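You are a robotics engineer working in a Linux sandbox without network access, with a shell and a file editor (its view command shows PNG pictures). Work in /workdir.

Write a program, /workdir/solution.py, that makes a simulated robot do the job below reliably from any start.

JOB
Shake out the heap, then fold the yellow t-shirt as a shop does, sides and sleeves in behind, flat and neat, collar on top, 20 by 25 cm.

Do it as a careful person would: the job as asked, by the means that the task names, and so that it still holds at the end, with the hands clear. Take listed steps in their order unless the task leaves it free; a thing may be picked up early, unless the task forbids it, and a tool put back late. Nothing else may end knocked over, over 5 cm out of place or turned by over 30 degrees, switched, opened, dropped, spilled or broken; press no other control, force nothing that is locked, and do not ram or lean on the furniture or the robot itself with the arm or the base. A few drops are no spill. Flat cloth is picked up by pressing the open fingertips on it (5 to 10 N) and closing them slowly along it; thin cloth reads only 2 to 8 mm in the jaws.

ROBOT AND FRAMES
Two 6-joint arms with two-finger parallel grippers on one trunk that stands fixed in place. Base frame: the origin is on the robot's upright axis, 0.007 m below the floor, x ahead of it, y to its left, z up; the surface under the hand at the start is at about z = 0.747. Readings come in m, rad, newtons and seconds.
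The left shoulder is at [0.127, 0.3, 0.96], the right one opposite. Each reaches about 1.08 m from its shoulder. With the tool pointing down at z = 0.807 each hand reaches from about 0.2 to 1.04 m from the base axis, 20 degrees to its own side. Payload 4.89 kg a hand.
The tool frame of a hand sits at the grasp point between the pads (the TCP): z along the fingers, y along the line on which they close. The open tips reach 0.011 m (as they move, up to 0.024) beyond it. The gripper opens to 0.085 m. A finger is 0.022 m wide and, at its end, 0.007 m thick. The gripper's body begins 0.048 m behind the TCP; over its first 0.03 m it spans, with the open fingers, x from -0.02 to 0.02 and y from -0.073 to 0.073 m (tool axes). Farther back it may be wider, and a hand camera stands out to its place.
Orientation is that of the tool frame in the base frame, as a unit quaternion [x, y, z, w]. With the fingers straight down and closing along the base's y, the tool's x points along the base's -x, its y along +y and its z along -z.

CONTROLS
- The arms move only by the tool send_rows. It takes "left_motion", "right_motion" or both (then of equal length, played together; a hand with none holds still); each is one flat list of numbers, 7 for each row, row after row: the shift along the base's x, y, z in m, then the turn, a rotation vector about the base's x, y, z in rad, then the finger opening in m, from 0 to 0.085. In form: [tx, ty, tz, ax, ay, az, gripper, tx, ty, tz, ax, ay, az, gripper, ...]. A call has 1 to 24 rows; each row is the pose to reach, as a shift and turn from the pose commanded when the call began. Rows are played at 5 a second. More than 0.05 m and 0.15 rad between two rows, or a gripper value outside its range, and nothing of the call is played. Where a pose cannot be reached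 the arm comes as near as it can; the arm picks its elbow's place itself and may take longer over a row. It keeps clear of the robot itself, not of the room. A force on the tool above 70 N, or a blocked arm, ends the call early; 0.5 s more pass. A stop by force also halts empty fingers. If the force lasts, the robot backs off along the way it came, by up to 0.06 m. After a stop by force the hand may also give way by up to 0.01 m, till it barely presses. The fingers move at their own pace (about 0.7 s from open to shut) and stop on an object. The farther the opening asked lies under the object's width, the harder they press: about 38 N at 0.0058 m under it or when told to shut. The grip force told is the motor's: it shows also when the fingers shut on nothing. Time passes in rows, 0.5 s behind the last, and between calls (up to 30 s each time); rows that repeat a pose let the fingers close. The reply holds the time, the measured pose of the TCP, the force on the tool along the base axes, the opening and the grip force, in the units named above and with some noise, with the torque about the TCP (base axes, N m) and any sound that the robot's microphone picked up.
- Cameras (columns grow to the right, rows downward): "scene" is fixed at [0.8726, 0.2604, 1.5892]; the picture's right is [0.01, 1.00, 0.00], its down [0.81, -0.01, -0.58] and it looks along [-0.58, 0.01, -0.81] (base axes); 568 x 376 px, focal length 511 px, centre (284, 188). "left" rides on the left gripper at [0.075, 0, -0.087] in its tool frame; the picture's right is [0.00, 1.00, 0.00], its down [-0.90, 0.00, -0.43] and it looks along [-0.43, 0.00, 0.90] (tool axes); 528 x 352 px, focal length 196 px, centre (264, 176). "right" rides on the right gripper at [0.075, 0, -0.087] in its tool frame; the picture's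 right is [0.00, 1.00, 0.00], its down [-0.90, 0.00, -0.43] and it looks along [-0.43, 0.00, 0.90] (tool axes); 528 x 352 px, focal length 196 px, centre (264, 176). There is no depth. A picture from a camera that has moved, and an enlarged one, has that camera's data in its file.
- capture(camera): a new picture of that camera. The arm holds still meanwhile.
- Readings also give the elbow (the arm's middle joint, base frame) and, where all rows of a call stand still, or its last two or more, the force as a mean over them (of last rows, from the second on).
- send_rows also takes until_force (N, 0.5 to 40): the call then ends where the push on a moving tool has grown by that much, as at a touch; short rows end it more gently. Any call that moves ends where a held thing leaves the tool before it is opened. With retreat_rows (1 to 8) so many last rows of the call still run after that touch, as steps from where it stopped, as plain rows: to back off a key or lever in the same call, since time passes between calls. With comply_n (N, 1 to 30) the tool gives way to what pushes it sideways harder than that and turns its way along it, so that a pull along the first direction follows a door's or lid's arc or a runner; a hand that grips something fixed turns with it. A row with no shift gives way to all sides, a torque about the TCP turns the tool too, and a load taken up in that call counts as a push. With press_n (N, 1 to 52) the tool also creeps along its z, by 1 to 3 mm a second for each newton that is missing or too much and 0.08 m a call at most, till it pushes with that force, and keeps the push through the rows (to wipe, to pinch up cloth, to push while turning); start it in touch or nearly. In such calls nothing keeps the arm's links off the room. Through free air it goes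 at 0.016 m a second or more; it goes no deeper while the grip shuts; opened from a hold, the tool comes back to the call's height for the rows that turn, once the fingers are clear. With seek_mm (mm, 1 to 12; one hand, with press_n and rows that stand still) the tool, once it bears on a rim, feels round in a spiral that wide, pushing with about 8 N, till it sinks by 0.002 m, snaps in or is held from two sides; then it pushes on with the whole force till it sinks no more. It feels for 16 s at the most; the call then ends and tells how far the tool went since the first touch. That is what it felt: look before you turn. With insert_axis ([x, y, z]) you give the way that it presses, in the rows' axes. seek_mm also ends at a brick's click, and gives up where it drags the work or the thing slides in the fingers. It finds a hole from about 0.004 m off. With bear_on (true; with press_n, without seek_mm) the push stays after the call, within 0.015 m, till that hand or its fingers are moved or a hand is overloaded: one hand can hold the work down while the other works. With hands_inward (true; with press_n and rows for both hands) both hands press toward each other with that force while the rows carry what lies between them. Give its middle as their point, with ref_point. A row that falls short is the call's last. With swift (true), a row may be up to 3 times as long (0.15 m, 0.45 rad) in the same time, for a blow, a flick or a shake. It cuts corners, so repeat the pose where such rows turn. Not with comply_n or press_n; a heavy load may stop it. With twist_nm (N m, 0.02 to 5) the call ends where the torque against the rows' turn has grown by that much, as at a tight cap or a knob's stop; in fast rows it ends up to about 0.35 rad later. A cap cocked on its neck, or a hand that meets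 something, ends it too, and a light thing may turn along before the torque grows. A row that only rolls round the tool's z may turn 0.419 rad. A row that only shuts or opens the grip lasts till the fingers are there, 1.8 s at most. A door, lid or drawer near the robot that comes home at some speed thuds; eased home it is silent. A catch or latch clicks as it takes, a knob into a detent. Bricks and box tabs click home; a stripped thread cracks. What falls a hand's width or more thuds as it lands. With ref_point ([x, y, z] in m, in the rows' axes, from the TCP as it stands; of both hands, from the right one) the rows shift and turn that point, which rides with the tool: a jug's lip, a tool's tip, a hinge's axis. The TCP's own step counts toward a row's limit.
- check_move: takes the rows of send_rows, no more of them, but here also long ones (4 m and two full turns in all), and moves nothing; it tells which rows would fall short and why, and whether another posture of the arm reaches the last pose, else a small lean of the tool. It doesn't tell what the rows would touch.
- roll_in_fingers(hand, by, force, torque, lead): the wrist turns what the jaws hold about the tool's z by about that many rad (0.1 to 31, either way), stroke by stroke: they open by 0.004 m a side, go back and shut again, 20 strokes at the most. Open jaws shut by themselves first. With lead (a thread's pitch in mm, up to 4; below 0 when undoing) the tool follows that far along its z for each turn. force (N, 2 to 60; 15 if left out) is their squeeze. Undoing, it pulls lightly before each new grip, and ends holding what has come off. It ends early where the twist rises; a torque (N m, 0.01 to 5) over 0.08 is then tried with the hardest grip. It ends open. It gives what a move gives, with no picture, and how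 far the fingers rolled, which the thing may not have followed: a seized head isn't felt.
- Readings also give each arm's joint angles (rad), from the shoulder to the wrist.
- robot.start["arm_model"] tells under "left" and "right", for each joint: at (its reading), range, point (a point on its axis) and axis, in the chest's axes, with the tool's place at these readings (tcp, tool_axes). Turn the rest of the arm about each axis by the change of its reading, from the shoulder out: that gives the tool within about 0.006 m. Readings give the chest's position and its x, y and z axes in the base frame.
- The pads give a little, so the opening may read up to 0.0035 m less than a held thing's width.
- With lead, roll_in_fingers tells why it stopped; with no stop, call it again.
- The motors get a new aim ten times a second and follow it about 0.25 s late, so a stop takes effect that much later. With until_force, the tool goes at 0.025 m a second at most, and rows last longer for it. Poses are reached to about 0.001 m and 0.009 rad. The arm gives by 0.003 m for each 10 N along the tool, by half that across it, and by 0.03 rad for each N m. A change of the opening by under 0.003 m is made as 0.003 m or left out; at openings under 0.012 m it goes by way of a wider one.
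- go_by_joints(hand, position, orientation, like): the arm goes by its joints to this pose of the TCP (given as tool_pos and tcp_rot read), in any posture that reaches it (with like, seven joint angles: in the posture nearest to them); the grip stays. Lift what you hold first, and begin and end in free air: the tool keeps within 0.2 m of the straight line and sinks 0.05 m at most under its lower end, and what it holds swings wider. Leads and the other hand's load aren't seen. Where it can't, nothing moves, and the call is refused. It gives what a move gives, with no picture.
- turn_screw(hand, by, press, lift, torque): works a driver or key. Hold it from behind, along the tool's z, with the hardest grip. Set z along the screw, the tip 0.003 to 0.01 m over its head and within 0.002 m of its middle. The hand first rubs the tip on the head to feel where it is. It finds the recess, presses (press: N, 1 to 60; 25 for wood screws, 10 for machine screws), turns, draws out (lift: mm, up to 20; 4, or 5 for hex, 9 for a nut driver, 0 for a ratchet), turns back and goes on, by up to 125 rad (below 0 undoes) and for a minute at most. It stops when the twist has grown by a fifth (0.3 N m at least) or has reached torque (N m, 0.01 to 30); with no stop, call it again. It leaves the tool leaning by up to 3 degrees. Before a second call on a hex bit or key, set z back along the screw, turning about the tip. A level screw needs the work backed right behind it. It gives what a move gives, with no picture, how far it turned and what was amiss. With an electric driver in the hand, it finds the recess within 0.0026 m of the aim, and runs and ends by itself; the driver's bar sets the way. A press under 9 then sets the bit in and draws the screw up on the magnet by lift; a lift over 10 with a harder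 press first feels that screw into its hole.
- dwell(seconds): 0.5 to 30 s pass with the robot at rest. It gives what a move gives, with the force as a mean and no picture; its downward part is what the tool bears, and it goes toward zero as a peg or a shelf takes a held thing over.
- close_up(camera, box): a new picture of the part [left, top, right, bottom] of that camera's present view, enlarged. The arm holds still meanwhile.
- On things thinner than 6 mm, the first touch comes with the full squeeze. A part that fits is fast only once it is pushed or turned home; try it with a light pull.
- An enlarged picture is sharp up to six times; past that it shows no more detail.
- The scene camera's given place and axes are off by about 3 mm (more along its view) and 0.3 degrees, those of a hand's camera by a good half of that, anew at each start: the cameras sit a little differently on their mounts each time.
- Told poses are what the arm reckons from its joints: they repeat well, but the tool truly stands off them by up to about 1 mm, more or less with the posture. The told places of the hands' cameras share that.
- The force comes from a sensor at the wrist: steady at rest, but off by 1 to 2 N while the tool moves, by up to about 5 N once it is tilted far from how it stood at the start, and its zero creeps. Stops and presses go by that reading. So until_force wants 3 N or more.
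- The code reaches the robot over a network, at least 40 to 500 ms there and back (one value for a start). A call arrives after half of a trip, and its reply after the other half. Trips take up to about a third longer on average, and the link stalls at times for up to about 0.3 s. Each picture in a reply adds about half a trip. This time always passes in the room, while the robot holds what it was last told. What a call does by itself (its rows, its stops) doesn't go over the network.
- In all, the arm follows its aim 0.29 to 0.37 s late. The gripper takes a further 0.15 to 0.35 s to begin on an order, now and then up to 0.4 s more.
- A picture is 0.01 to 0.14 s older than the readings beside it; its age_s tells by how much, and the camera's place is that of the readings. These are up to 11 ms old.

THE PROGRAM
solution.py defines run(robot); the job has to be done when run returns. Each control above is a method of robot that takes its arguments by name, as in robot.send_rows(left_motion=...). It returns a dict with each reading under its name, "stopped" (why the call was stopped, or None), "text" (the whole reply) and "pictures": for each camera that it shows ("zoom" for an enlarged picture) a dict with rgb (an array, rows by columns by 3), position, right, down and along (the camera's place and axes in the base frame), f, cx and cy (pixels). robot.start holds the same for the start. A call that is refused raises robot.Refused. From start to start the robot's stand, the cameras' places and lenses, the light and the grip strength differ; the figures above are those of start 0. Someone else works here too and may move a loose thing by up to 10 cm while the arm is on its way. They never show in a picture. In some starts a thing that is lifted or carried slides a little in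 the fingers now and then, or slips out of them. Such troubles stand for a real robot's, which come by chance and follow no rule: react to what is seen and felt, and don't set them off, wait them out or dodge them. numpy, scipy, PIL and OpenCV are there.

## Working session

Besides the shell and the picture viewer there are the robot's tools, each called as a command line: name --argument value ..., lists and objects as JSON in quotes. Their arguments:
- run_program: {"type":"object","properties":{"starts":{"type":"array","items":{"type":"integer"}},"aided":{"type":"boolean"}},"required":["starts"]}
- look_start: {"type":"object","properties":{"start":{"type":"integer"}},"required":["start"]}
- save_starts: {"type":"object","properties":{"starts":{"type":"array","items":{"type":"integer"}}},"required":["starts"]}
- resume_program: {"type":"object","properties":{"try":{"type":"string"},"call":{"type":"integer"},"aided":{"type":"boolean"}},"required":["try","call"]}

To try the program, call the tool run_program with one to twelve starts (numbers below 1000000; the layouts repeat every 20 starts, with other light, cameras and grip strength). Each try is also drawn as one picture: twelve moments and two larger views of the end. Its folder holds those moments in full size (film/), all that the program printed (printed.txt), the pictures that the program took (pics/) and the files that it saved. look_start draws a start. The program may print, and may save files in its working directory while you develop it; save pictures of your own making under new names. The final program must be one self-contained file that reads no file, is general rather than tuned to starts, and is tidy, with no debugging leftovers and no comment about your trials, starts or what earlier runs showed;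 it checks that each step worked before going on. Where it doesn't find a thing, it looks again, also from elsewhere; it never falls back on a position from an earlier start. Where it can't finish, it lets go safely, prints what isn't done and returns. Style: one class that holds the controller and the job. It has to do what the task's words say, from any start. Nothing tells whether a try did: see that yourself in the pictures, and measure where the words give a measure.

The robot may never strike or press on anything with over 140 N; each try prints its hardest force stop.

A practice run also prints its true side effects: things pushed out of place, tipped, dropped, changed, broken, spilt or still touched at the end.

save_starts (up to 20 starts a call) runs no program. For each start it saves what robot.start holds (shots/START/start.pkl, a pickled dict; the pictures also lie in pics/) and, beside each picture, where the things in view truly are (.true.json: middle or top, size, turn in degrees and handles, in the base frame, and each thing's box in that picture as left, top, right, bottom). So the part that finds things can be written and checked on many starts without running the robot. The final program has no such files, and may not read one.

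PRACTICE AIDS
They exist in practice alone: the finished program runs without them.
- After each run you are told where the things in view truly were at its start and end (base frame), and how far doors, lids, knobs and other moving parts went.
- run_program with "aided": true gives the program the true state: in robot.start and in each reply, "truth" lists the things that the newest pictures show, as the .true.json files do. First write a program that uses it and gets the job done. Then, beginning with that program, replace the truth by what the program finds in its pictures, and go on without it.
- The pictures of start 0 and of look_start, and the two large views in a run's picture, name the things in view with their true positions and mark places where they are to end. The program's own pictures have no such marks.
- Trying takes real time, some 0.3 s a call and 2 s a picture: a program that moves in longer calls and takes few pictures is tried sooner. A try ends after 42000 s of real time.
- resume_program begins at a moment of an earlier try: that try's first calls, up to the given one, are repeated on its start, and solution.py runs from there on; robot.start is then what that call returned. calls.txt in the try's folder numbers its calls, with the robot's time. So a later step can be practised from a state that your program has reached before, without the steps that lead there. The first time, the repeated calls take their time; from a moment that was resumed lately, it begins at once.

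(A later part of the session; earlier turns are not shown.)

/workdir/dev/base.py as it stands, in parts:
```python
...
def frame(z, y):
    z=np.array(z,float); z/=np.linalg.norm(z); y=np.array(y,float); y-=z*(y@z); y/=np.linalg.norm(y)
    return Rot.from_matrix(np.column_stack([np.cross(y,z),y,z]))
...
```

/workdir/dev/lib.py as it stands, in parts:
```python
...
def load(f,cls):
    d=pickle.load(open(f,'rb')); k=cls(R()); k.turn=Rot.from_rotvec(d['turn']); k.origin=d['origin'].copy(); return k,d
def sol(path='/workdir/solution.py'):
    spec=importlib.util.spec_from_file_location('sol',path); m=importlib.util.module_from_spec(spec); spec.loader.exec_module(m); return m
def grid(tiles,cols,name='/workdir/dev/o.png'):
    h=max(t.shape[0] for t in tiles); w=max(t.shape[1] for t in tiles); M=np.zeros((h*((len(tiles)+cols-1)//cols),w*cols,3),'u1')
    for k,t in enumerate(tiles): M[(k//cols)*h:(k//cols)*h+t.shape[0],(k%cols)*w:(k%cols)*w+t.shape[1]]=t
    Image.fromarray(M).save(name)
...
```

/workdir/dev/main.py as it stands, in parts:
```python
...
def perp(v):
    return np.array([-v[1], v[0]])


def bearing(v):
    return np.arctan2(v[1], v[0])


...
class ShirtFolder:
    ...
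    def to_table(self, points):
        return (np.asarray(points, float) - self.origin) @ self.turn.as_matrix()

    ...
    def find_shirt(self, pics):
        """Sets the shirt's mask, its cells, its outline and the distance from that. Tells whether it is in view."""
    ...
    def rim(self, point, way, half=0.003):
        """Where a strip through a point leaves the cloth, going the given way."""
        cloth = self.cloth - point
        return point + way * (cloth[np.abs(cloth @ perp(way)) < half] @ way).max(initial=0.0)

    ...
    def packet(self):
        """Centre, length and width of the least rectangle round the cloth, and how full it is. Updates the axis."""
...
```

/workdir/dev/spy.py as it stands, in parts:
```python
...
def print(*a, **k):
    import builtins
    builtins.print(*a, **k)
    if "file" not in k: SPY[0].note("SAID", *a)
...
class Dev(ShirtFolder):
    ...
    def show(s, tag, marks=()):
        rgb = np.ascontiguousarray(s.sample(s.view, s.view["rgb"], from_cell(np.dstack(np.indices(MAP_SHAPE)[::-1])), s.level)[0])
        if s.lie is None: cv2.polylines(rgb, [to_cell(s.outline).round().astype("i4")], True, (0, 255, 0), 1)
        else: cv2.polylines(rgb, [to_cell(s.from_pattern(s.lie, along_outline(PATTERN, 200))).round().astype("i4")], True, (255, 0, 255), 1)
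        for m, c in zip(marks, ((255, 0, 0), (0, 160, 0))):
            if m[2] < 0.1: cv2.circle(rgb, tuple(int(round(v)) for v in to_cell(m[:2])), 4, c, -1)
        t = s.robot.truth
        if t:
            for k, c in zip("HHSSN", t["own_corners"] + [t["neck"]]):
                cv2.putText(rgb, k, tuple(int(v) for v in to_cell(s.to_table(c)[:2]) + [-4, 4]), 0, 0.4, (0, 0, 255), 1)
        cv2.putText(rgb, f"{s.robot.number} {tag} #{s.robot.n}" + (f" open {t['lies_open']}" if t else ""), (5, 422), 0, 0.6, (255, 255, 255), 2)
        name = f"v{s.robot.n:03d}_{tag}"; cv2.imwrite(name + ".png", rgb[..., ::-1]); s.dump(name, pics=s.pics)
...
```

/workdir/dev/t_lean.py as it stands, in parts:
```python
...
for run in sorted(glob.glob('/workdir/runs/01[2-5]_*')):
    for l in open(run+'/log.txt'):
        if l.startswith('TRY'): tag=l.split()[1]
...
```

run_program --starts '[100,101,102,103,104,105,106,107,108,109,110,111]' --aided false

```text
start 100: the program ran to its end; ended at 420 s after 299 calls; force stops 0; side effects: none; picture: runs/017_start100/film.png
truly, at the start (base frame, m): yellow t-shirt middle [0.533, 0.166, 0.782], its own corners (two of the hem, then the upper outer ends) [[0.452, 0.164, 0.748], [0.526, 0.188, 0.748], [0.557, 0.069, 0.748], [0.467, 0.234, 0.75]], the middle of its top edge [0.628, 0.12, 0.748], 17% lying open; blue jeans middle [0.706, 0.759, 0.781], its own corners (two of the hem, then the upper outer ends) [[0.871, 0.826, 0.77], [0.725, 0.861, 0.773], [0.618, 0.852, 0.749], [0.679, 0.76, 0.753]], the middle of its top edge [0.62, 0.769, 0.748], 24% lying open
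truly, at the end (base frame, m): yellow t-shirt middle [0.777, 0.104, 0.759], its own corners (two of the hem, then the upper outer ends) [[0.676, 0.057, 0.757], [0.663, 0.133, 0.752], [0.749, 0.075, 0.76], [0.741, 0.106, 0.752]], the middle of its top edge [0.662, 0.072, 0.751], 26% lying open
Trouble: the packet measures 22.2 by 25.2 cm and fills 89% of that.
The shirt is folded to 21.4 by 24.9 cm, collar on top.

start 101: the program ran to its end; ended at 437 s after 300 calls; force stops 0; side effects: none; picture: runs/017_start101/film.png
truly, at the start (base frame, m): yellow t-shirt middle [0.539, 0.138, 0.776], its own corners (two of the hem, then the upper outer ends) [[0.62, 0.14, 0.742], [0.546, 0.115, 0.742], [0.515, 0.234, 0.741], [0.605, 0.07, 0.743]], the middle of its top edge [0.444, 0.183, 0.742], 17% lying open; blue jeans middle [0.726, 0.753, 0.775], its own corners (two of the hem, then the upper outer ends) [[0.891, 0.82, 0.764], [0.744, 0.855, 0.766], [0.637, 0.846, 0.743], [0.699, 0.753, 0.747]], the middle of its top edge [0.639, 0.762, 0.742], 24% lying open
truly, at the end (base frame, m): yellow t-shirt middle [0.761, 0.104, 0.752], its own corners (two of the hem, then the upper outer ends) [[0.672, 0.045, 0.755], [0.65, 0.128, 0.754], [0.74, 0.031, 0.757], [0.747, 0.125, 0.745]], the middle of its top edge [0.641, 0.051, 0.745], 28% lying open
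Trouble: the packet measures 21.5 by 25.5 cm and fills 90% of that.
The shirt is folded to 20.8 by 25.4 cm, collar on top.

start 102: the program ran to its end; ended at 654 s after 369 calls; force stops 0; side effects: none; picture: runs/017_start102/film.png
truly, at the start (base frame, m): yellow t-shirt middle [0.679, -0.053, 0.774], its own corners (two of the hem, then the upper outer ends) [[0.758, -0.067, 0.741], [0.681, -0.076, 0.74], [0.674, 0.046, 0.74], [0.73, -0.133, 0.742]], the middle of its top edge [0.595, 0.011, 0.741], 17% lying open
truly, at the end (base frame, m): yellow t-shirt middle [0.858, -0.005, 0.752], its own corners (two of the hem, then the upper outer ends) [[0.748, -0.03, 0.751], [0.763, 0.063, 0.741], [0.799, -0.038, 0.755], [0.827, -0.036, 0.752]], the middle of its top edge [0.74, 0.006, 0.741], 25% lying open
Trouble: the packet measures 19.2 by 23.2 cm and fills 95% of that.
The shirt is folded to 19.4 by 24.1 cm, collar on top.

start 103: the program ran to its end; ended at 678 s after 473 calls; force stops 0; side effects: none; picture: runs/017_start103/film.png
truly, at the start (base frame, m): yellow t-shirt middle [0.628, 0.014, 0.776], its own corners (two of the hem, then the upper outer ends) [[0.578, 0.083, 0.747], [0.587, 0.001, 0.742], [0.62, -0.097, 0.742], [0.557, 0.078, 0.742]], the middle of its top edge [0.683, -0.017, 0.743], 17% lying open
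truly, at the end (base frame, m): yellow t-shirt middle [0.76, 0.007, 0.753], its own corners (two of the hem, then the upper outer ends) [[0.637, -0.025, 0.743], [0.664, 0.06, 0.749], [0.756, -0.008, 0.758], [0.758, 0.039, 0.756]], the middle of its top edge [0.631, 0.007, 0.75], 26% lying open
Trouble: the shirt does not come to lie flat.
The shirt is folded to 20.6 by 24.0 cm, collar on top.

start 104: the program ran to its end; ended at 655 s after 448 calls; force stops 0; side effects: none; picture: runs/017_start104/film.png
truly, at the start (base frame, m): yellow t-shirt middle [0.546, -0.26, 0.771], its own corners (two of the hem, then the upper outer ends) [[0.624, -0.28, 0.737], [0.546, -0.283, 0.737], [0.548, -0.16, 0.737], [0.591, -0.343, 0.738]], the middle of its top edge [0.466, -0.191, 0.737], 17% lying open
truly, at the end (base frame, m): yellow t-shirt middle [0.75, -0.16, 0.749], its own corners (two of the hem, then the upper outer ends) [[0.629, -0.19, 0.741], [0.704, -0.083, 0.749], [0.688, -0.189, 0.752], [0.743, -0.162, 0.744]], the middle of its top edge [0.627, -0.102, 0.738], 28% lying open
Trouble: the packet measures 21.6 by 25.1 cm and fills 89% of that.
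The shirt is folded to 21.5 by 25.3 cm, collar on top.

start 105: the program ran to its end; ended at 245 s after 163 calls; force stops 0; side effects: none; picture: runs/017_start105/film.png
truly, at the start (base frame, m): yellow t-shirt middle [0.58, -0.225, 0.77], its own corners (two of the hem, then the upper outer ends) [[0.532, -0.226, 0.74], [0.526, -0.266, 0.74], [0.557, -0.331, 0.739], [0.515, -0.153, 0.74]], the middle of its top edge [0.643, -0.304, 0.74], 17% lying open
truly, at the end (base frame, m): yellow t-shirt middle [0.761, -0.13, 0.75], its own corners (two of the hem, then the upper outer ends) [[0.644, -0.158, 0.744], [0.668, -0.072, 0.743], [0.72, -0.161, 0.75], [0.725, -0.08, 0.751]], the middle of its top edge [0.647, -0.086, 0.743], 26% lying open
The shirt is folded to 20.8 by 24.2 cm, collar on top.

start 106: the program ran to its end; ended at 187 s after 146 calls; force stops 0; side effects: none; picture: runs/017_start106/film.png
truly, at the start (base frame, m): yellow t-shirt middle [0.59, -0.222, 0.783], its own corners (two of the hem, then the upper outer ends) [[0.592, -0.251, 0.748], [0.506, -0.221, 0.751], [0.548, -0.231, 0.767], [0.547, -0.316, 0.757]], the middle of its top edge [0.591, -0.139, 0.794], 17% lying open
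truly, at the end (base frame, m): yellow t-shirt middle [0.77, -0.101, 0.758], its own corners (two of the hem, then the upper outer ends) [[0.661, -0.123, 0.748], [0.674, -0.047, 0.755], [0.737, -0.14, 0.762], [0.736, -0.047, 0.762]], the middle of its top edge [0.645, -0.068, 0.748], 27% lying open
The shirt is folded to 20.6 by 24.6 cm, collar on top.

start 107: the program ran to its end; ended at 302 s after 215 calls; force stops 0; side effects: none; picture: runs/017_start107/film.png
truly, at the start (base frame, m): yellow t-shirt middle [0.533, 0.211, 0.781], its own corners (two of the hem, then the upper outer ends) [[0.453, 0.202, 0.747], [0.525, 0.233, 0.747], [0.566, 0.117, 0.747], [0.461, 0.273, 0.748]], the middle of its top edge [0.632, 0.174, 0.747], 17% lying open; blue jeans middle [0.65, 0.818, 0.78], its own corners (two of the hem, then the upper outer ends) [[0.808, 0.9, 0.769], [0.659, 0.921, 0.772], [0.554, 0.903, 0.748], [0.623, 0.816, 0.752]], the middle of its top edge [0.563, 0.819, 0.747], 24% lying open
truly, at the end (base frame, m): yellow t-shirt middle [0.762, 0.15, 0.758], its own corners (two of the hem, then the upper outer ends) [[0.674, 0.067, 0.753], [0.652, 0.171, 0.752], [0.717, 0.188, 0.756], [0.725, 0.117, 0.771]], the middle of its top edge [0.65, 0.111, 0.749], 27% lying open
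The shirt is folded to 20.5 by 24.8 cm, collar on top.

start 108: the program ran to its end; ended at 288 s after 163 calls; force stops 0; side effects: none; picture: runs/017_start108/film.png
truly, at the start (base frame, m): yellow t-shirt middle [0.567, 0.173, 0.771], its own corners (two of the hem, then the upper outer ends) [[0.487, 0.172, 0.738], [0.561, 0.195, 0.737], [0.59, 0.076, 0.737], [0.502, 0.241, 0.739]], the middle of its top edge [0.662, 0.126, 0.737], 17% lying open; blue jeans middle [0.745, 0.764, 0.77], its own corners (two of the hem, then the upper outer ends) [[0.911, 0.83, 0.76], [0.764, 0.866, 0.762], [0.658, 0.858, 0.738], [0.718, 0.765, 0.742]], the middle of its top edge [0.659, 0.775, 0.737], 24% lying open
truly, at the end (base frame, m): yellow t-shirt middle [0.777, 0.102, 0.748], its own corners (two of the hem, then the upper outer ends) [[0.687, 0.062, 0.745], [0.668, 0.143, 0.738], [0.754, 0.045, 0.752], [0.78, 0.115, 0.741]], the middle of its top edge [0.648, 0.082, 0.741], 27% lying open
The shirt is folded to 20.6 by 25.4 cm, collar on top.

start 109: the program ran to its end; ended at 223 s after 146 calls; force stops 0; side effects: none; picture: runs/017_start109/film.png
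truly, at the start (base frame, m): yellow t-shirt middle [0.556, 0.141, 0.767], its own corners (two of the hem, then the upper outer ends) [[0.475, 0.14, 0.733], [0.549, 0.164, 0.733], [0.579, 0.044, 0.733], [0.49, 0.21, 0.735]], the middle of its top edge [0.65, 0.094, 0.733], 17% lying open; blue jeans middle [0.733, 0.733, 0.766], its own corners (two of the hem, then the upper outer ends) [[0.898, 0.799, 0.755], [0.752, 0.835, 0.758], [0.645, 0.827, 0.734], [0.705, 0.734, 0.738]], the middle of its top edge [0.646, 0.743, 0.733], 24% lying open
truly, at the end (base frame, m): yellow t-shirt middle [0.776, 0.097, 0.743], its own corners (two of the hem, then the upper outer ends) [[0.678, 0.037, 0.733], [0.673, 0.114, 0.739], [0.765, 0.079, 0.751], [0.72, 0.128, 0.741]], the middle of its top edge [0.652, 0.063, 0.733], 26% lying open
The shirt is folded to 20.0 by 24.5 cm, collar on top.

start 110: the program ran to its end; ended at 313 s after 197 calls; force stops 0; side effects: none; picture: runs/017_start110/film.png
truly, at the start (base frame, m): yellow t-shirt middle [0.554, -0.184, 0.783], its own corners (two of the hem, then the upper outer ends) [[0.475, -0.163, 0.747], [0.564, -0.167, 0.746], [0.604, -0.177, 0.746], [0.6, -0.112, 0.746]], the middle of its top edge [0.646, -0.205, 0.751], 16% lying open
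truly, at the end (base frame, m): yellow t-shirt middle [0.757, -0.098, 0.758], its own corners (two of the hem, then the upper outer ends) [[0.655, -0.118, 0.747], [0.683, -0.018, 0.753], [0.731, -0.044, 0.76], [0.734, -0.115, 0.75]], the middle of its top edge [0.636, -0.059, 0.747], 27% lying open
The shirt is folded to 19.7 by 25.0 cm, collar on top.

start 111: the program ran to its end; ended at 371 s after 246 calls; force stops 0; side effects: none; picture: runs/017_start111/film.png
truly, at the start (base frame, m): yellow t-shirt middle [0.464, 0.102, 0.772], its own corners (two of the hem, then the upper outer ends) [[0.383, 0.107, 0.738], [0.459, 0.125, 0.738], [0.479, 0.003, 0.737], [0.404, 0.175, 0.739]], the middle of its top edge [0.554, 0.048, 0.738], 17% lying open; blue jeans middle [0.687, 0.678, 0.771], its own corners (two of the hem, then the upper outer ends) [[0.857, 0.731, 0.76], [0.713, 0.779, 0.762], [0.606, 0.779, 0.739], [0.659, 0.681, 0.743]], the middle of its top edge [0.601, 0.695, 0.738], 24% lying open
truly, at the end (base frame, m): yellow t-shirt middle [0.669, 0.114, 0.749], its own corners (two of the hem, then the upper outer ends) [[0.568, 0.067, 0.74], [0.573, 0.164, 0.744], [0.62, 0.105, 0.757], [0.659, 0.165, 0.751]], the middle of its top edge [0.533, 0.11, 0.739], 28% lying open
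The shirt is folded to 20.1 by 24.8 cm, collar on top.
```

```bash
cd /workdir; ls runs/017_start100 runs/017_start100/film; ls runs/017_start100/pics | tail -8; tail -5 runs/017_start100/calls.txt | cut -c1-250; cat runs/017_start100/printed.txt
```

```text
runs/017_start100:
calls.txt
film
film.png
pics
printed.txt
solution.py

runs/017_start100/film:
00_0s.png
01_26s.png
02_51s.png
03_69s.png
04_96s.png
05_121s.png
06_157s.png
07_194s.png
08_245s.png
09_288s.png
10_356s.png
11_420s.png
303_right.json
303_right.png
338_left.json
338_left.png
339_right.json
339_right.png
340_zoom.json
340_zoom.png
295 417.4 s check_move
296 419.6 s send_rows
297 419.7 s capture
298 419.9 s capture
299 420.2 s close_up
Trouble: the packet measures 22.2 by 25.2 cm and fills 89% of that.
The shirt is folded to 21.4 by 24.9 cm, collar on top.
```

View /workdir/runs/017_start100/film.png

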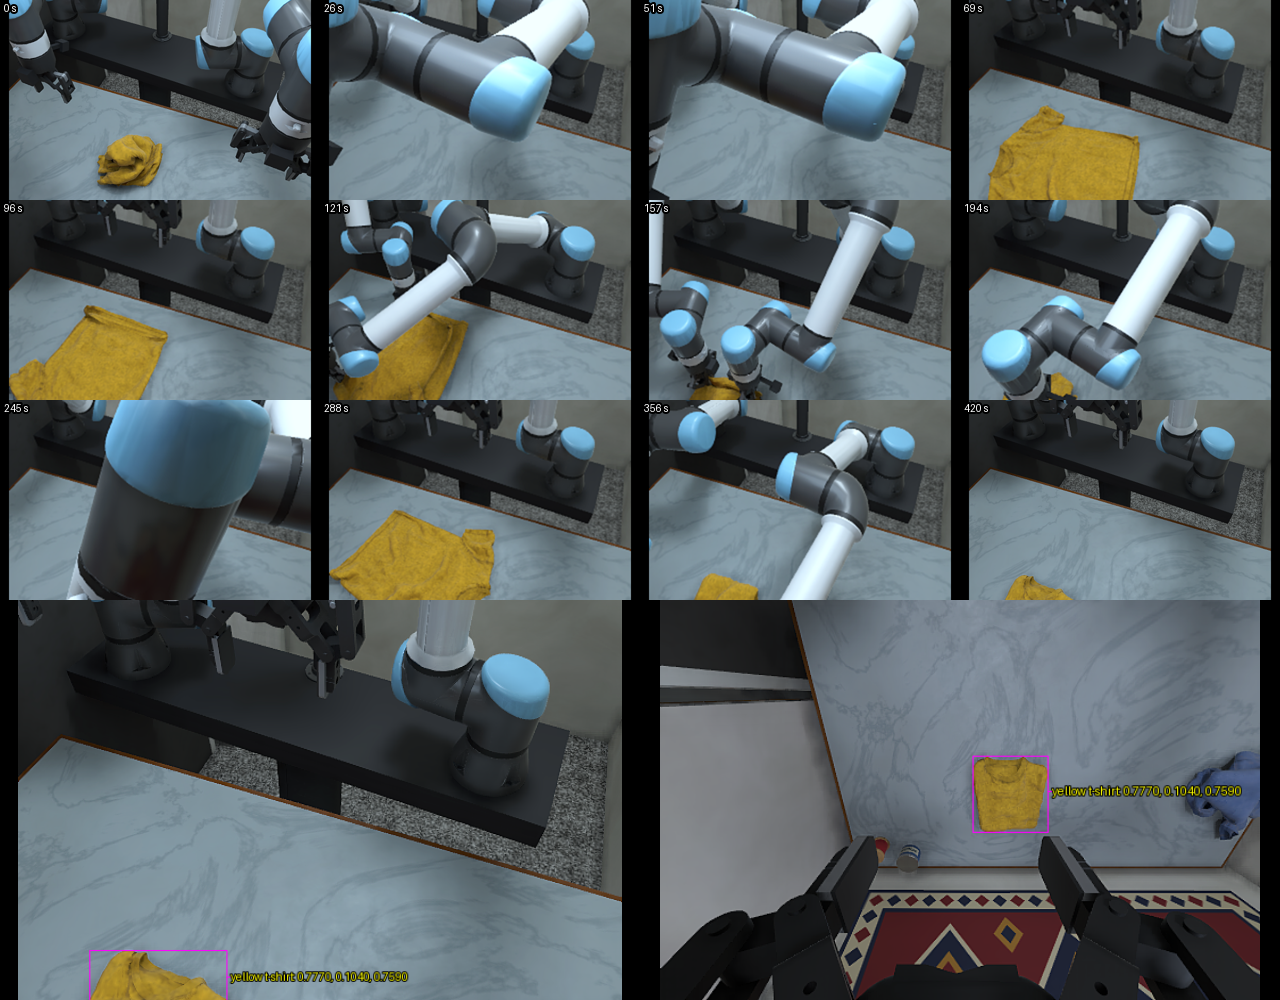

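```bash
cd /workdir && cat runs/017_start100/pics/338_left.json; echo; ls runs/017_start103/pics | grep png | tr '\n' ' '; cat dev/lib.py
```

```text
{"position": [0.4737, 0.2332, 1.3923], "right": [-0.0743, 0.9973, 0.002], "down": [0.9001, 0.0662, 0.4305], "along": [0.4292, 0.0337, -0.9026], "f": 196.0, "cx": 264.0, "cy": 176.0, "age_s": 0.032}
000_left.png 000_right.png 000_scene.png 003_left.png 004_right.png 011_left.png 012_right.png 016_right.png 017_left.png 025_left.png 026_right.png 030_left.png 031_right.png 045_left.png 046_right.png 051_right.png 052_left.png 065_left.png 066_right.png 070_right.png 071_left.png 085_left.png 086_right.png 087_zoom.png 091_left.png 092_right.png 105_left.png 106_right.png 107_zoom.png 112_right.png 113_left.png 124_left.png 125_right.png 126_zoom.png 130_right.png 131_left.png 144_left.png 145_right.png 146_zoom.png 150_left.png 151_right.png 163_left.png 164_right.png 168_left.png 169_right.png 181_left.png 182_right.png 183_zoom.png 187_right.png 188_left.png 200_left.png 201_right.png 202_zoom.png 206_right.png 207_left.png 217_left.png 218_right.png 219_zoom.png 223_right.png 224_left.png 236_left.png 237_right.png 238_zoom.png 242_left.png 243_right.png 254_left.png 255_right.png 259_left.png 260_right.png 271_left.png 272_right.png 273_zoom.png 278_left.png 279_right.png 290_left.png 291_right.png 292_zoom.png 296_left.png 297_right.png 308_left.png 309_right.png 313_left.png 314_right.png 325_left.png 326_right.png 327_zoom.png 331_left.png 332_right.png 343_left.png 344_right.png 345_zoom.png 349_right.png 350_left.png 360_left.png 361_right.png 362_zoom.png 366_left.png 367_right.png 378_left.png 379_right.png 383_right.png 384_left.png 395_left.png 396_right.png 397_zoom.png 401_left.png 402_right.png 413_left.png 414_right.png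 415_zoom.png 419_right.png 420_left.png 429_left.png 430_right.png 431_zoom.png 435_left.png 436_right.png 444_left.png 445_right.png 449_left.png 450_right.png 457_left.png 458_right.png 462_left.png 463_right.png 471_left.png 472_right.png 476_left.png 477_right.png 484_left.png 485_right.png 519_left.png 520_right.png 521_zoom.png import pickle,sys,glob,re,numpy as np,cv2,importlib.util
from scipy.spatial.transform import Rotation as Rot
from PIL import Image
sys.path.insert(0,'/workdir/dev')
class R:
    start=pickle.load(open('/workdir/shots/0/start.pkl','rb'))
    class Refused(Exception): pass
    def note(s,*a): pass
def load(f,cls):
    d=pickle.load(open(f,'rb')); k=cls(R()); k.turn=Rot.from_rotvec(d['turn']); k.origin=d['origin'].copy(); return k,d
def sol(path='/workdir/solution.py'):
    spec=importlib.util.spec_from_file_location('sol',path); m=importlib.util.module_from_spec(spec); spec.loader.exec_module(m); return m
def grid(tiles,cols,name='/workdir/dev/o.png'):
    h=max(t.shape[0] for t in tiles); w=max(t.shape[1] for t in tiles); M=np.zeros((h*((len(tiles)+cols-1)//cols),w*cols,3),'u1')
    for k,t in enumerate(tiles): M[(k//cols)*h:(k//cols)*h+t.shape[0],(k%cols)*w:(k%cols)*w+t.shape[1]]=t
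    Image.fromarray(M).save(name)
def bank(m):
    B=pickle.load(open('/workdir/dev/bank.pkl','rb'))
    for key,b in sorted(B.items()):
        k=m.ShirtFolder(R()); k.turn=Rot.from_rotvec(b['turn']); k.origin=b['origin']
        k.mask=np.unpackbits(b['mask']).reshape(m.MAP_SHAPE)>0
        c=cv2.findContours(k.mask.astype('u1'),cv2.RETR_EXTERNAL,cv2.CHAIN_APPROX_NONE)[0]
        k.outline=m.from_cell(max(c,key=len)[:,0]); k.cloth=m.from_cell(np.argwhere(k.mask)[:,::-1]); k.field=m.signed_distance(k.mask)
        if b['held'] is not None: k.held=b['held']; k.near=b['near']; k.mid=b['mid']; k.state=b['state']
        elif b['open']>0.3:
            o=k.outline[k.outline[:,0]<k.outline[:,0].min()+0.05]; k.held=[o[np.argmax(s*o[:,1]-o[:,0])]+(0.012,-0.012*s) for s in (1,-1)]
        b['rgb']=cv2.imdecode(b['jpg'],1)
        yield key,k,b
def tile(m,key,k,b,draw=None,sc=0.62,text=''):
    im=b['rgb'].copy(); P=lambda p:tuple(int(round(v)) for v in m.to_cell(p[:2]))
    for c,p in zip('HHSSN',b['pts']): cv2.putText(im,c,tuple(np.add(P(p),(-4,4))),0,0.45,(0,0,255),1)
    if draw: draw(im,P)
    c=np.clip(P((k.outline.min(0)+k.outline.max(0))/2),(180,170),(500,260)); im=im[c[1]-170:c[1]+170,c[0]-180:c[0]+180]
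    im=cv2.resize(im,None,fx=sc,fy=sc,interpolation=cv2.INTER_AREA)
    cv2.putText(im,re.sub(r'^0+|_start|/v|_[a-z0-9]+$',' ',key)+' '+text,(0,12),0,0.42,(255,255,255),1,cv2.LINE_AA); return im
```

```bash
cd /workdir && cat > dev/t_final.py <<'EOF'
"""End states of unaided tries: rectified from the last hand picture at the true height, with a 20 x 25 cm frame."""
from lib import *
import json
T=[]
for run in sorted(sum([glob.glob('/workdir/runs/'+r) for r in sys.argv[1].split(',')],[])):
    hand=sys.argv[2] if len(sys.argv)>2 else 'left'
    f=sorted(glob.glob(run+f'/pics/*_{hand}.png'),key=lambda f:int(f.split('/')[-1].split('_')[0]))[-1]
    p={k:np.array(v) for k,v in json.load(open(f[:-3]+'json')).items()}; rgb=np.array(Image.open(f).convert('RGB'))
    z=p['position'][2]-0.087-0.56+0.016
    def view(X):
        r=np.dstack([X,np.full(X.shape[:2],z)])-p['position']; d=r@p['along']
        return cv2.remap(rgb,(p['cx']+p['f']*(r@p['right'])/d).astype('f4'),(p['cy']+p['f']*(r@p['down'])/d).astype('f4'),cv2.INTER_CUBIC)
    X=np.dstack(np.meshgrid(np.arange(.35,1.1,.001),np.arange(-.4,.4,.001),indexing='ij')); im=view(X).astype('f4')+4
    t=np.log((im[...,0]+im[...,1])/2/im[...,2]); t-=np.median(t); mask=(t>0.5*np.percentile(t,97)).astype('u1')
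    c=max(cv2.findContours(mask,cv2.RETR_EXTERNAL,cv2.CHAIN_APPROX_NONE)[0],key=cv2.contourArea); o=X[c[:,0,1],c[:,0,0]]
    ctr,(a,b),ang=cv2.minAreaRect(o.astype('f4')); ax=np.array([np.cos(np.radians(ang)),np.sin(np.radians(ang))])
    if abs(ax[0])<0.7: ax=np.array([-ax[1],ax[0]]); a,b=b,a
    ax*=-np.sign(ax[0]); side=np.array([-ax[1],ax[0]]); px=0.001
    u,w=np.meshgrid(np.arange(.145,-.145,-px),np.arange(.165,-.165,-px)); im=view(np.array(ctr)+w[...,None]*ax+u[...,None]*side)
    im=np.ascontiguousarray(np.clip(im*(180/np.median(im[120:210,110:180,0])),0,255).astype('u1'))
    cv2.rectangle(im,(45,40),(245,290),(0,255,0),1); s=f"{run.split('start')[1]}: {b*100:.1f} x {a*100:.1f} fill {cv2.contourArea(c)*1e-6/a/b:.2f}"
    cv2.putText(im,s,(2,14),0,0.5,(255,255,255),1,cv2.LINE_AA); T.append(im); print(s)
grid(T,4)
EOF
cd dev && python3 t_final.py '017_*'
```

```text
100: 21.0 x 24.7 fill 0.87
101: 21.9 x 26.2 fill 0.86
102: 19.9 x 24.8 fill 0.89
103: 21.1 x 24.3 fill 0.88
104: 21.9 x 26.2 fill 0.85
105: 20.8 x 24.2 fill 0.88
106: 20.6 x 24.8 fill 0.90
107: 20.8 x 25.2 fill 0.88
108: 21.4 x 24.7 fill 0.86
109: 20.7 x 24.9 fill 0.85
110: 20.0 x 25.8 fill 0.88
111: 20.2 x 25.7 fill 0.91
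```

View /workdir/dev/o.png

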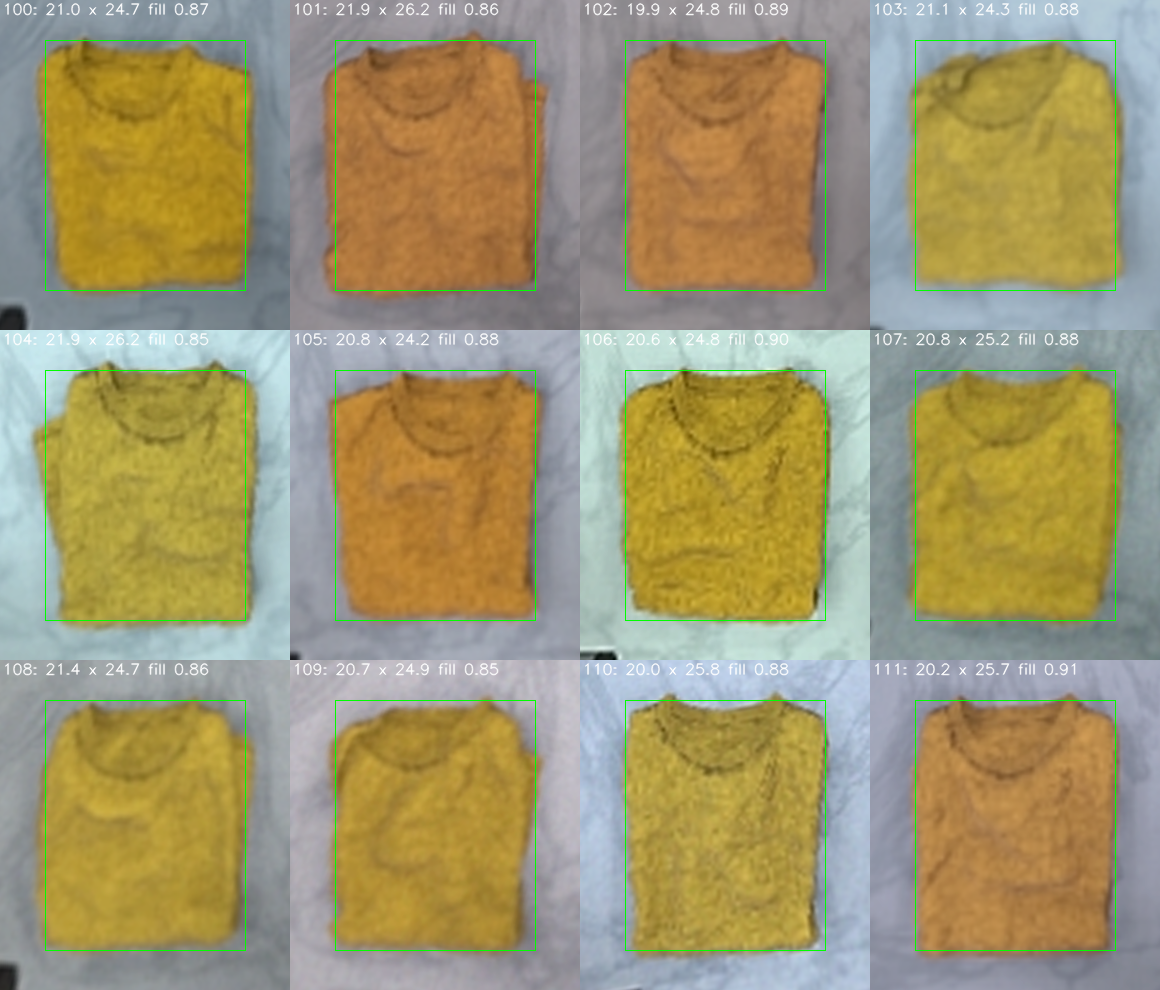

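```bash
cd /workdir && cat > dev/t_stage.py <<'EOF'
"""The last looks of unaided tries, rectified in a frame that is the same for all of a try's looks."""
from lib import *
import json
rows=[]
n=int(sys.argv[2]); skip=int(sys.argv[3]) if len(sys.argv)>3 else 0; px=float(sys.argv[4]) if len(sys.argv)>4 else 0.0019
for run in sum([sorted(glob.glob('/workdir/runs/'+r)) for r in sys.argv[1].split(',')],[]):
    F=sorted(glob.glob(run+'/pics/*_left.png'),key=lambda f:int(f.split('/')[-1].split('_')[0])); J=[json.load(open(f[:-3]+'json')) for f in F]
    L=[(f,j) for f,j in zip(F,J) if abs(j['position'][2]-J[-1]['position'][2])<0.01]; L=L[len(L)-n-skip:len(L)-skip]; row=[]
    for f,j in L:
        p={k:np.array(v) for k,v in j.items()}; rgb=np.array(Image.open(f).convert('RGB')); z=p['position'][2]-0.087-0.56+0.012
        side=p['right'][:2]/np.linalg.norm(p['right'][:2]); ax=np.array([side[1],-side[0]])
        u,w=np.meshgrid(np.arange(.2,-.5,-px),np.arange(.52,-.14,-px)); X=p['position'][:2]+w[...,None]*ax+u[...,None]*side
        r=np.dstack([X,np.full(X.shape[:2],z)])-p['position']; d=r@p['along']
        im=cv2.remap(rgb,(p['cx']+p['f']*(r@p['right'])/d).astype('f4'),(p['cy']+p['f']*(r@p['down'])/d).astype('f4'),cv2.INTER_CUBIC)
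        g=im.astype('f4')+4; t=np.log((g[...,0]+g[...,1])/2/g[...,2]); t-=np.percentile(t,25); m=cv2.morphologyEx((t>0.55).astype('u1'),cv2.MORPH_OPEN,np.ones((9,9),'u1'))>0
        im=np.clip(im*(180/np.median(im[m][:,0])),0,255).astype('u1')
        for k in range(0,im.shape[1],int(round(0.1/px))): im[::4,k]=(0,0,255)
        c=np.where(m.any(0))[0]; im=np.ascontiguousarray(im[:,max(c[0]-12,0):c[-1]+12]); cv2.putText(im,run.split('start')[1]+' '+f.split('/')[-1][:3],(2,12),0,0.42,(255,255,255),1,cv2.LINE_AA)
        row.append(np.pad(im,((0,2),(0,2),(0,0))))
    if n>6: rows+=[np.hstack(row[k:k+6]) for k in range(0,len(row),6)]
    else: rows.append(np.hstack(row))
grid(rows,1)
EOF
cd dev && python3 t_stage.py '017_start101,017_start104,017_start108,017_start109' 6 0 0.0017
```

```text
(no output)
```

View /workdir/dev/o.png

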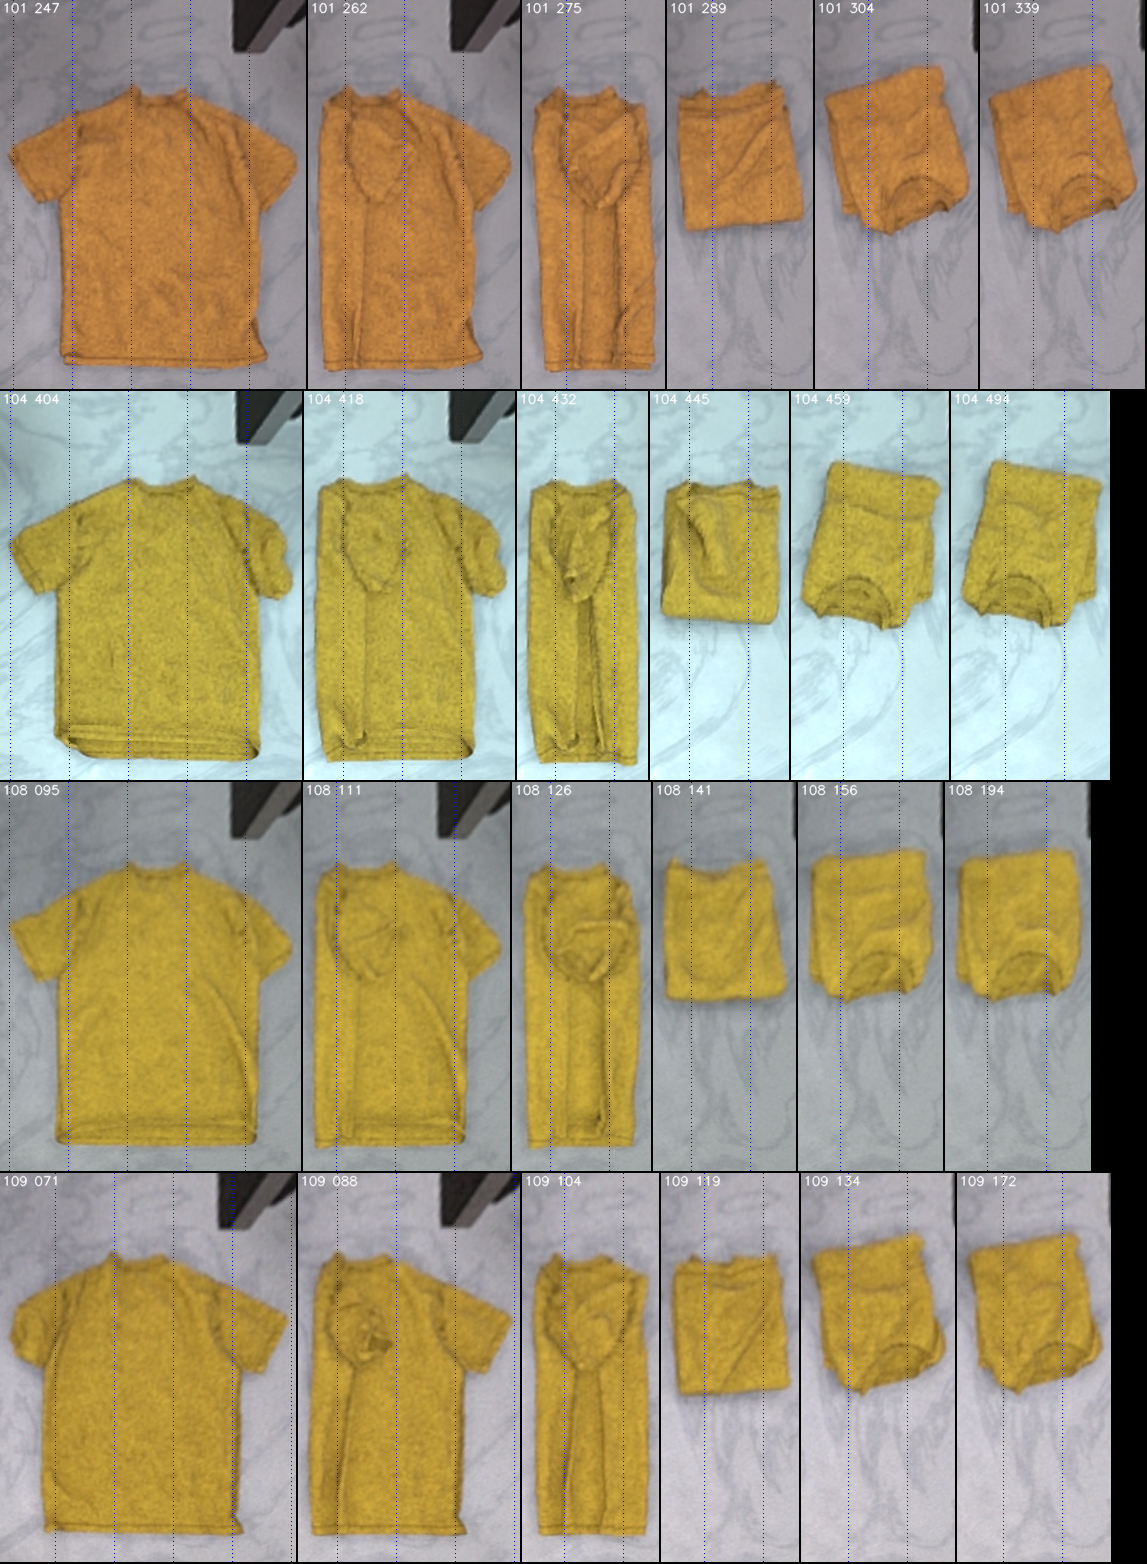

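```bash
cd /workdir/dev && cat > t_skew.py <<'EOF'
from lib import *
m=sol()
def edge(k,axis,way):
    c=k.cloth.mean(0); us=np.linspace(-0.065,0.065,14); s=m.perp(way)
    return np.degrees(np.polyfit(us,[(k.rim(c+u*s,way)-c)@way for u in us],1)[0])
for run in sorted(sum([glob.glob('/workdir/runs/'+r) for r in sys.argv[1].split(',')],[])):
    F=sorted(glob.glob(run+'/v*.pkl')); log=open(run+'/log.txt').read().split('\n')
    for a,b in zip(F,F[1:]):
        if 'fold2' in a and 'fold3' in b:
            k,d=load(a,m.ShirtFolder); k.level=d['level']; k.find_shirt(d['pics']); k.axis=ax=d['axis']; c,l,w,fill=k.packet(); hem=edge(k,ax,-ax)
            k2,d2=load(b,m.ShirtFolder); k2.level=d2['level']; k2.find_shirt(d2['pics']); k2.axis=ax; A=np.array([ax,m.perp(ax)])
            n=int(a.split('/')[-1][1:4]); i=next(i for i,s in enumerate(log) if s.startswith(f'#{n} '))
            at=eval(next(s for s in log[i:] if s.startswith('  at'))[4:]); pin=eval(next(s for s in log[i:] if s.startswith('pinched'))[8:])
            dr=[s.split('drift ')[1].split(']')[0]+']' for s in log[i:i+40] if s.startswith('drift')][:2]
            H0=(k.to_table(d['truth']['own_corners'])[:2,:2]-c)@A.T; H1=(k.to_table(d2['truth']['own_corners'])[:2,:2]-c)@A.T; o=np.argsort(-H0[:,1])
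            print(run[-11:],f"table {np.degrees(d['turn'][2]):5.1f} skew {edge(k2,ax,-ax):5.1f} hem {hem:5.1f} axis turn {np.degrees(m.bearing(d2['axis'])-m.bearing(ax)):5.1f} yaw",[round(at[h][3],1) for h in m.HANDS],'open',[round(1000*pin[h][1],1) for h in m.HANDS],'moved',np.round(1000*(H1-H0)[o]).astype(int).tolist(),sorted(dr))
EOF
python3 t_skew.py '013_*,014_*,015_*'
```

```text
013_start40 table   3.7 skew  -5.0 hem   6.7 axis turn  -2.3 yaw [-1.6, 1.6] open [4.4, 4.4] moved [[357, 3], [370, 5]] ['left [0.002, 0.0]', 'right [0.0, -0.004]']
013_start40 table   3.7 skew  -2.6 hem   1.2 axis turn  -0.3 yaw [-1.5, 1.6] open [2.1, 3.6] moved [[407, 8], [425, 6]] ['left [0.0, 0.002]', 'right [-0.002, -0.004]']
013_start41 table   4.2 skew  -6.5 hem   1.2 axis turn  -0.7 yaw [-1.5, 1.6] open [2.3, 3.9] moved [[396, 18], [444, -1]] ['left [-0.002, 0.002]', 'right [0.0, -0.002]']
013_start42 table  -7.3 skew  -0.7 hem  -0.7 axis turn  -0.0 yaw [-1.5, 1.6] open [2.7, 2.3] moved [[427, -3], [473, 6]] ['left [0.0, 0.004]', 'right [-0.002, 0.0]']
013_start43 table  -7.3 skew   0.7 hem  -1.9 axis turn   2.2 yaw [-1.7, 1.5] open [1.6, 3.6] moved [[411, 9], [408, -7]] ['left [0.0, 0.006]', 'right [0.002, 0.0]']
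013_start44 table -11.2 skew  -0.8 hem   0.2 axis turn  -0.6 yaw [-1.6, 1.6] open [2.5, 3.2] moved [[415, 3], [437, -1]] ['left [-0.002, 0.006]', 'right [0.004, -0.004]']
013_start45 table -10.0 skew  -0.3 hem  -0.1 axis turn  -1.9 yaw [-1.5, 1.6] open [2.5, 5.0] moved [[403, 0], [403, -3]] ['left [-0.008, 0.002]', 'right [-0.008, 0.0]']
013_start46 table  -8.8 skew  -0.7 hem   2.0 axis turn  -0.7 yaw [-1.5, 1.6] open [4.4, 3.6] moved [[409, 2], [415, -6]] ['left [-0.002, 0.002]', 'right [0.0, -0.002]']
013_start49 table   3.7 skew  -1.4 hem  -2.3 axis turn   1.4 yaw [-1.7, 1.5] open [7.2, 5.2] moved [[456, 1], [398, 4]] ['left [0.004, 0.002]', 'right [0.002, -0.004]']
013_start54 table  -5.0 skew   0.6 hem   0.3 axis turn   0.0 yaw [-1.6, 1.6] open [3.2, 2.9] moved [[439, 2], [443, 4]] ['left [0.0, 0.002]', 'right [0.0, 0.0]']
013_start55 table  -4.2 skew   8.0 hem   1.2 axis turn  -7.8 yaw [-1.5, 1.6] open [2.2, 4.1] moved [[415, 3], [425, -5]] ['left [-0.004, 0.0]', 'right [-0.004, 0.002]']
013_start56 table   6.0 skew  -4.6 hem   2.9 axis turn   3.3 yaw [-1.6, 1.5] open [4.5, 4.5] moved [[386, 16], [450, -4]] ['left [0.0, 0.002]', 'right [0.0, -0.002]']
013_start58 table  -4.2 skew   0.9 hem  -0.7 axis turn   0.1 yaw [-1.6, 1.6] open [4.4, 1.5] moved [[394, -5], [410, -7]] ['left [-0.002, 0.002]', 'right [-0.002, -0.004]']
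014_start61 table   4.2 skew  -4.0 hem   2.4 axis turn  -0.8 yaw [-1.6, 1.6] open [2.7, 3.2] moved [[435, 4], [456, 6]] ['left [0.0, 0.006]', 'right [0.004, -0.002]']
014_start64 table -11.0 skew  -0.8 hem  -0.8 axis turn  -2.5 yaw [-1.5, 1.6] open [2.9, 6.4] moved [[472, -8], [463, 1]] ['left [0.0, 0.002]', 'right [0.0, -0.002]']
014_start74 table  -4.7 skew  -0.0 hem   1.1 axis turn   0.0 yaw [-1.6, 1.6] open [3.1, 4.8] moved [[462, -4], [474, 2]] ['left [0.0, 0.002]', 'right [0.002, -0.002]']
014_start75 table  -4.5 skew  -1.5 hem   0.0 axis turn  -0.3 yaw [-1.6, 1.6] open [3.3, 4.5] moved [[459, -2], [465, -9]] ['left [-0.004, 0.002]', 'right [0.0, 0.0]']
014_start76 table   6.3 skew  -4.1 hem  -0.5 axis turn   2.0 yaw [-1.6, 1.6] open [2.9, 4.0] moved [[468, 2], [483, -5]] ['left [-0.004, 0.002]', 'right [-0.002, 0.0]']
014_start81 table   4.5 skew  -3.7 hem   3.5 axis turn   3.2 yaw [-1.5, 1.6] open [2.3, 2.9] moved [[393, 5], [482, -5]] ['left [0.002, 0.004]', 'right [0.004, -0.002]']
014_start84 table -11.0 skew   0.0 hem   1.5 axis turn  -2.1 yaw [-1.5, 1.6] open [2.9, 2.9] moved [[461, -15], [452, -15]] ['left [-0.004, 0.006]', 'right [0.0, 0.002]']
014_start95 table  -4.0 skew  -2.2 hem   4.3 axis turn   1.7 yaw [-1.6, 1.6] open [4.0, 6.4] moved [[441, -5], [480, 10]] ['left [0.0, 0.002]', 'right [0.0, 0.0]']
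014_start96 table   6.3 skew  -1.7 hem   0.9 axis turn   1.3 yaw [-1.6, 1.6] open [2.7, 2.4] moved [[450, 3], [459, 7]] ['left [-0.002, 0.002]', 'right [-0.002, 0.0]']
014_start97 table  -5.2 skew   1.1 hem   0.3 axis turn   0.8 yaw [-1.6, 1.6] open [3.0, 6.7] moved [[472, -3], [463, 4]] ['left [-0.004, 0.006]', 'right [-0.002, 0.002]']
015_start60 table   3.7 skew   0.8 hem   0.2 axis turn   0.0 yaw [-1.6, 1.6] open [6.1, 4.6] moved [[445, 7], [443, 8]] ['left [-0.002, 0.0]', 'right [0.0, -0.004]']
015_start62 table  -7.0 skew   1.8 hem  -1.0 axis turn  -1.0 yaw [-1.6, 1.5] open [5.6, 4.3] moved [[418, -6], [439, 0]] ['left [-0.002, 0.002]', 'right [-0.002, 0.0]']
015_start63 table  -7.3 skew  -0.4 hem  -0.2 axis turn  -1.0 yaw [-1.6, 1.5] open [2.9, 3.2] moved [[403, 2], [394, -1]] ['left [-0.004, 0.006]', 'right [0.0, 0.0]']
015_start65 table -10.0 skew   0.2 hem  -1.0 axis turn  -1.1 yaw [-1.6, 1.5] open [5.7, 3.6] moved [[464, 25], [459, -11]] ['left [-0.002, 0.004]', 'right [0.002, -0.002]']
015_start66 table  -8.8 skew   3.3 hem  -3.2 axis turn  -3.1 yaw [-1.6, 1.6] open [2.4, 6.1] moved [[469, 0], [445, -35]] ['left [-0.002, 0.0]', 'right [-0.002, -0.002]']
015_start67 table   9.2 skew  -6.4 hem   6.2 axis turn  -3.4 yaw [-1.5, 1.7] open [2.5, 4.8] moved [[411, 7], [451, 20]] ['left [-0.004, 0.002]', 'right [0.002, 0.002]']
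015_start68 table   3.5 skew  -2.6 hem  -1.5 axis turn  -0.5 yaw [-1.6, 1.6] open [3.6, 4.0] moved [[371, -2], [429, -2]] ['left [-0.002, 0.004]', 'right [0.002, -0.002]']
015_start70 table  -9.0 skew   1.8 hem   0.0 axis turn  -1.8 yaw [-1.5, 1.6] open [3.2, 3.2] moved [[433, -1], [438, -5]] ['left [0.0, 0.004]', 'right [0.002, 0.0]']
015_start71 table  -0.5 skew   1.8 hem  -0.3 axis turn  -1.5 yaw [-1.6, 1.5] open [2.9, 2.2] moved [[429, -3], [404, -17]] ['left [-0.008, 0.006]', 'right [-0.004, 0.0]']
015_start72 table  -1.5 skew  -2.0 hem   2.5 axis turn   1.8 yaw [-1.5, 1.6] open [4.7, 4.0] moved [[456, 10], [486, -13]] ['left [0.0, 0.006]', 'right [0.004, 0.0]']
015_start72 table  -1.5 skew  -0.2 hem  -1.0 axis turn   0.1 yaw [-1.6, 1.5] open [7.1, 6.5] moved [[398, -1], [407, -9]] ['left [0.0, 0.004]', 'right [0.002, 0.0]']
015_start73 table  10.8 skew  -3.6 hem   1.8 axis turn   1.9 yaw [-1.5, 1.7] open [5.1, 2.0] moved [[440, 0], [459, -10]] ['left [-0.002, 0.006]', 'right [-0.002, 0.0]']
```

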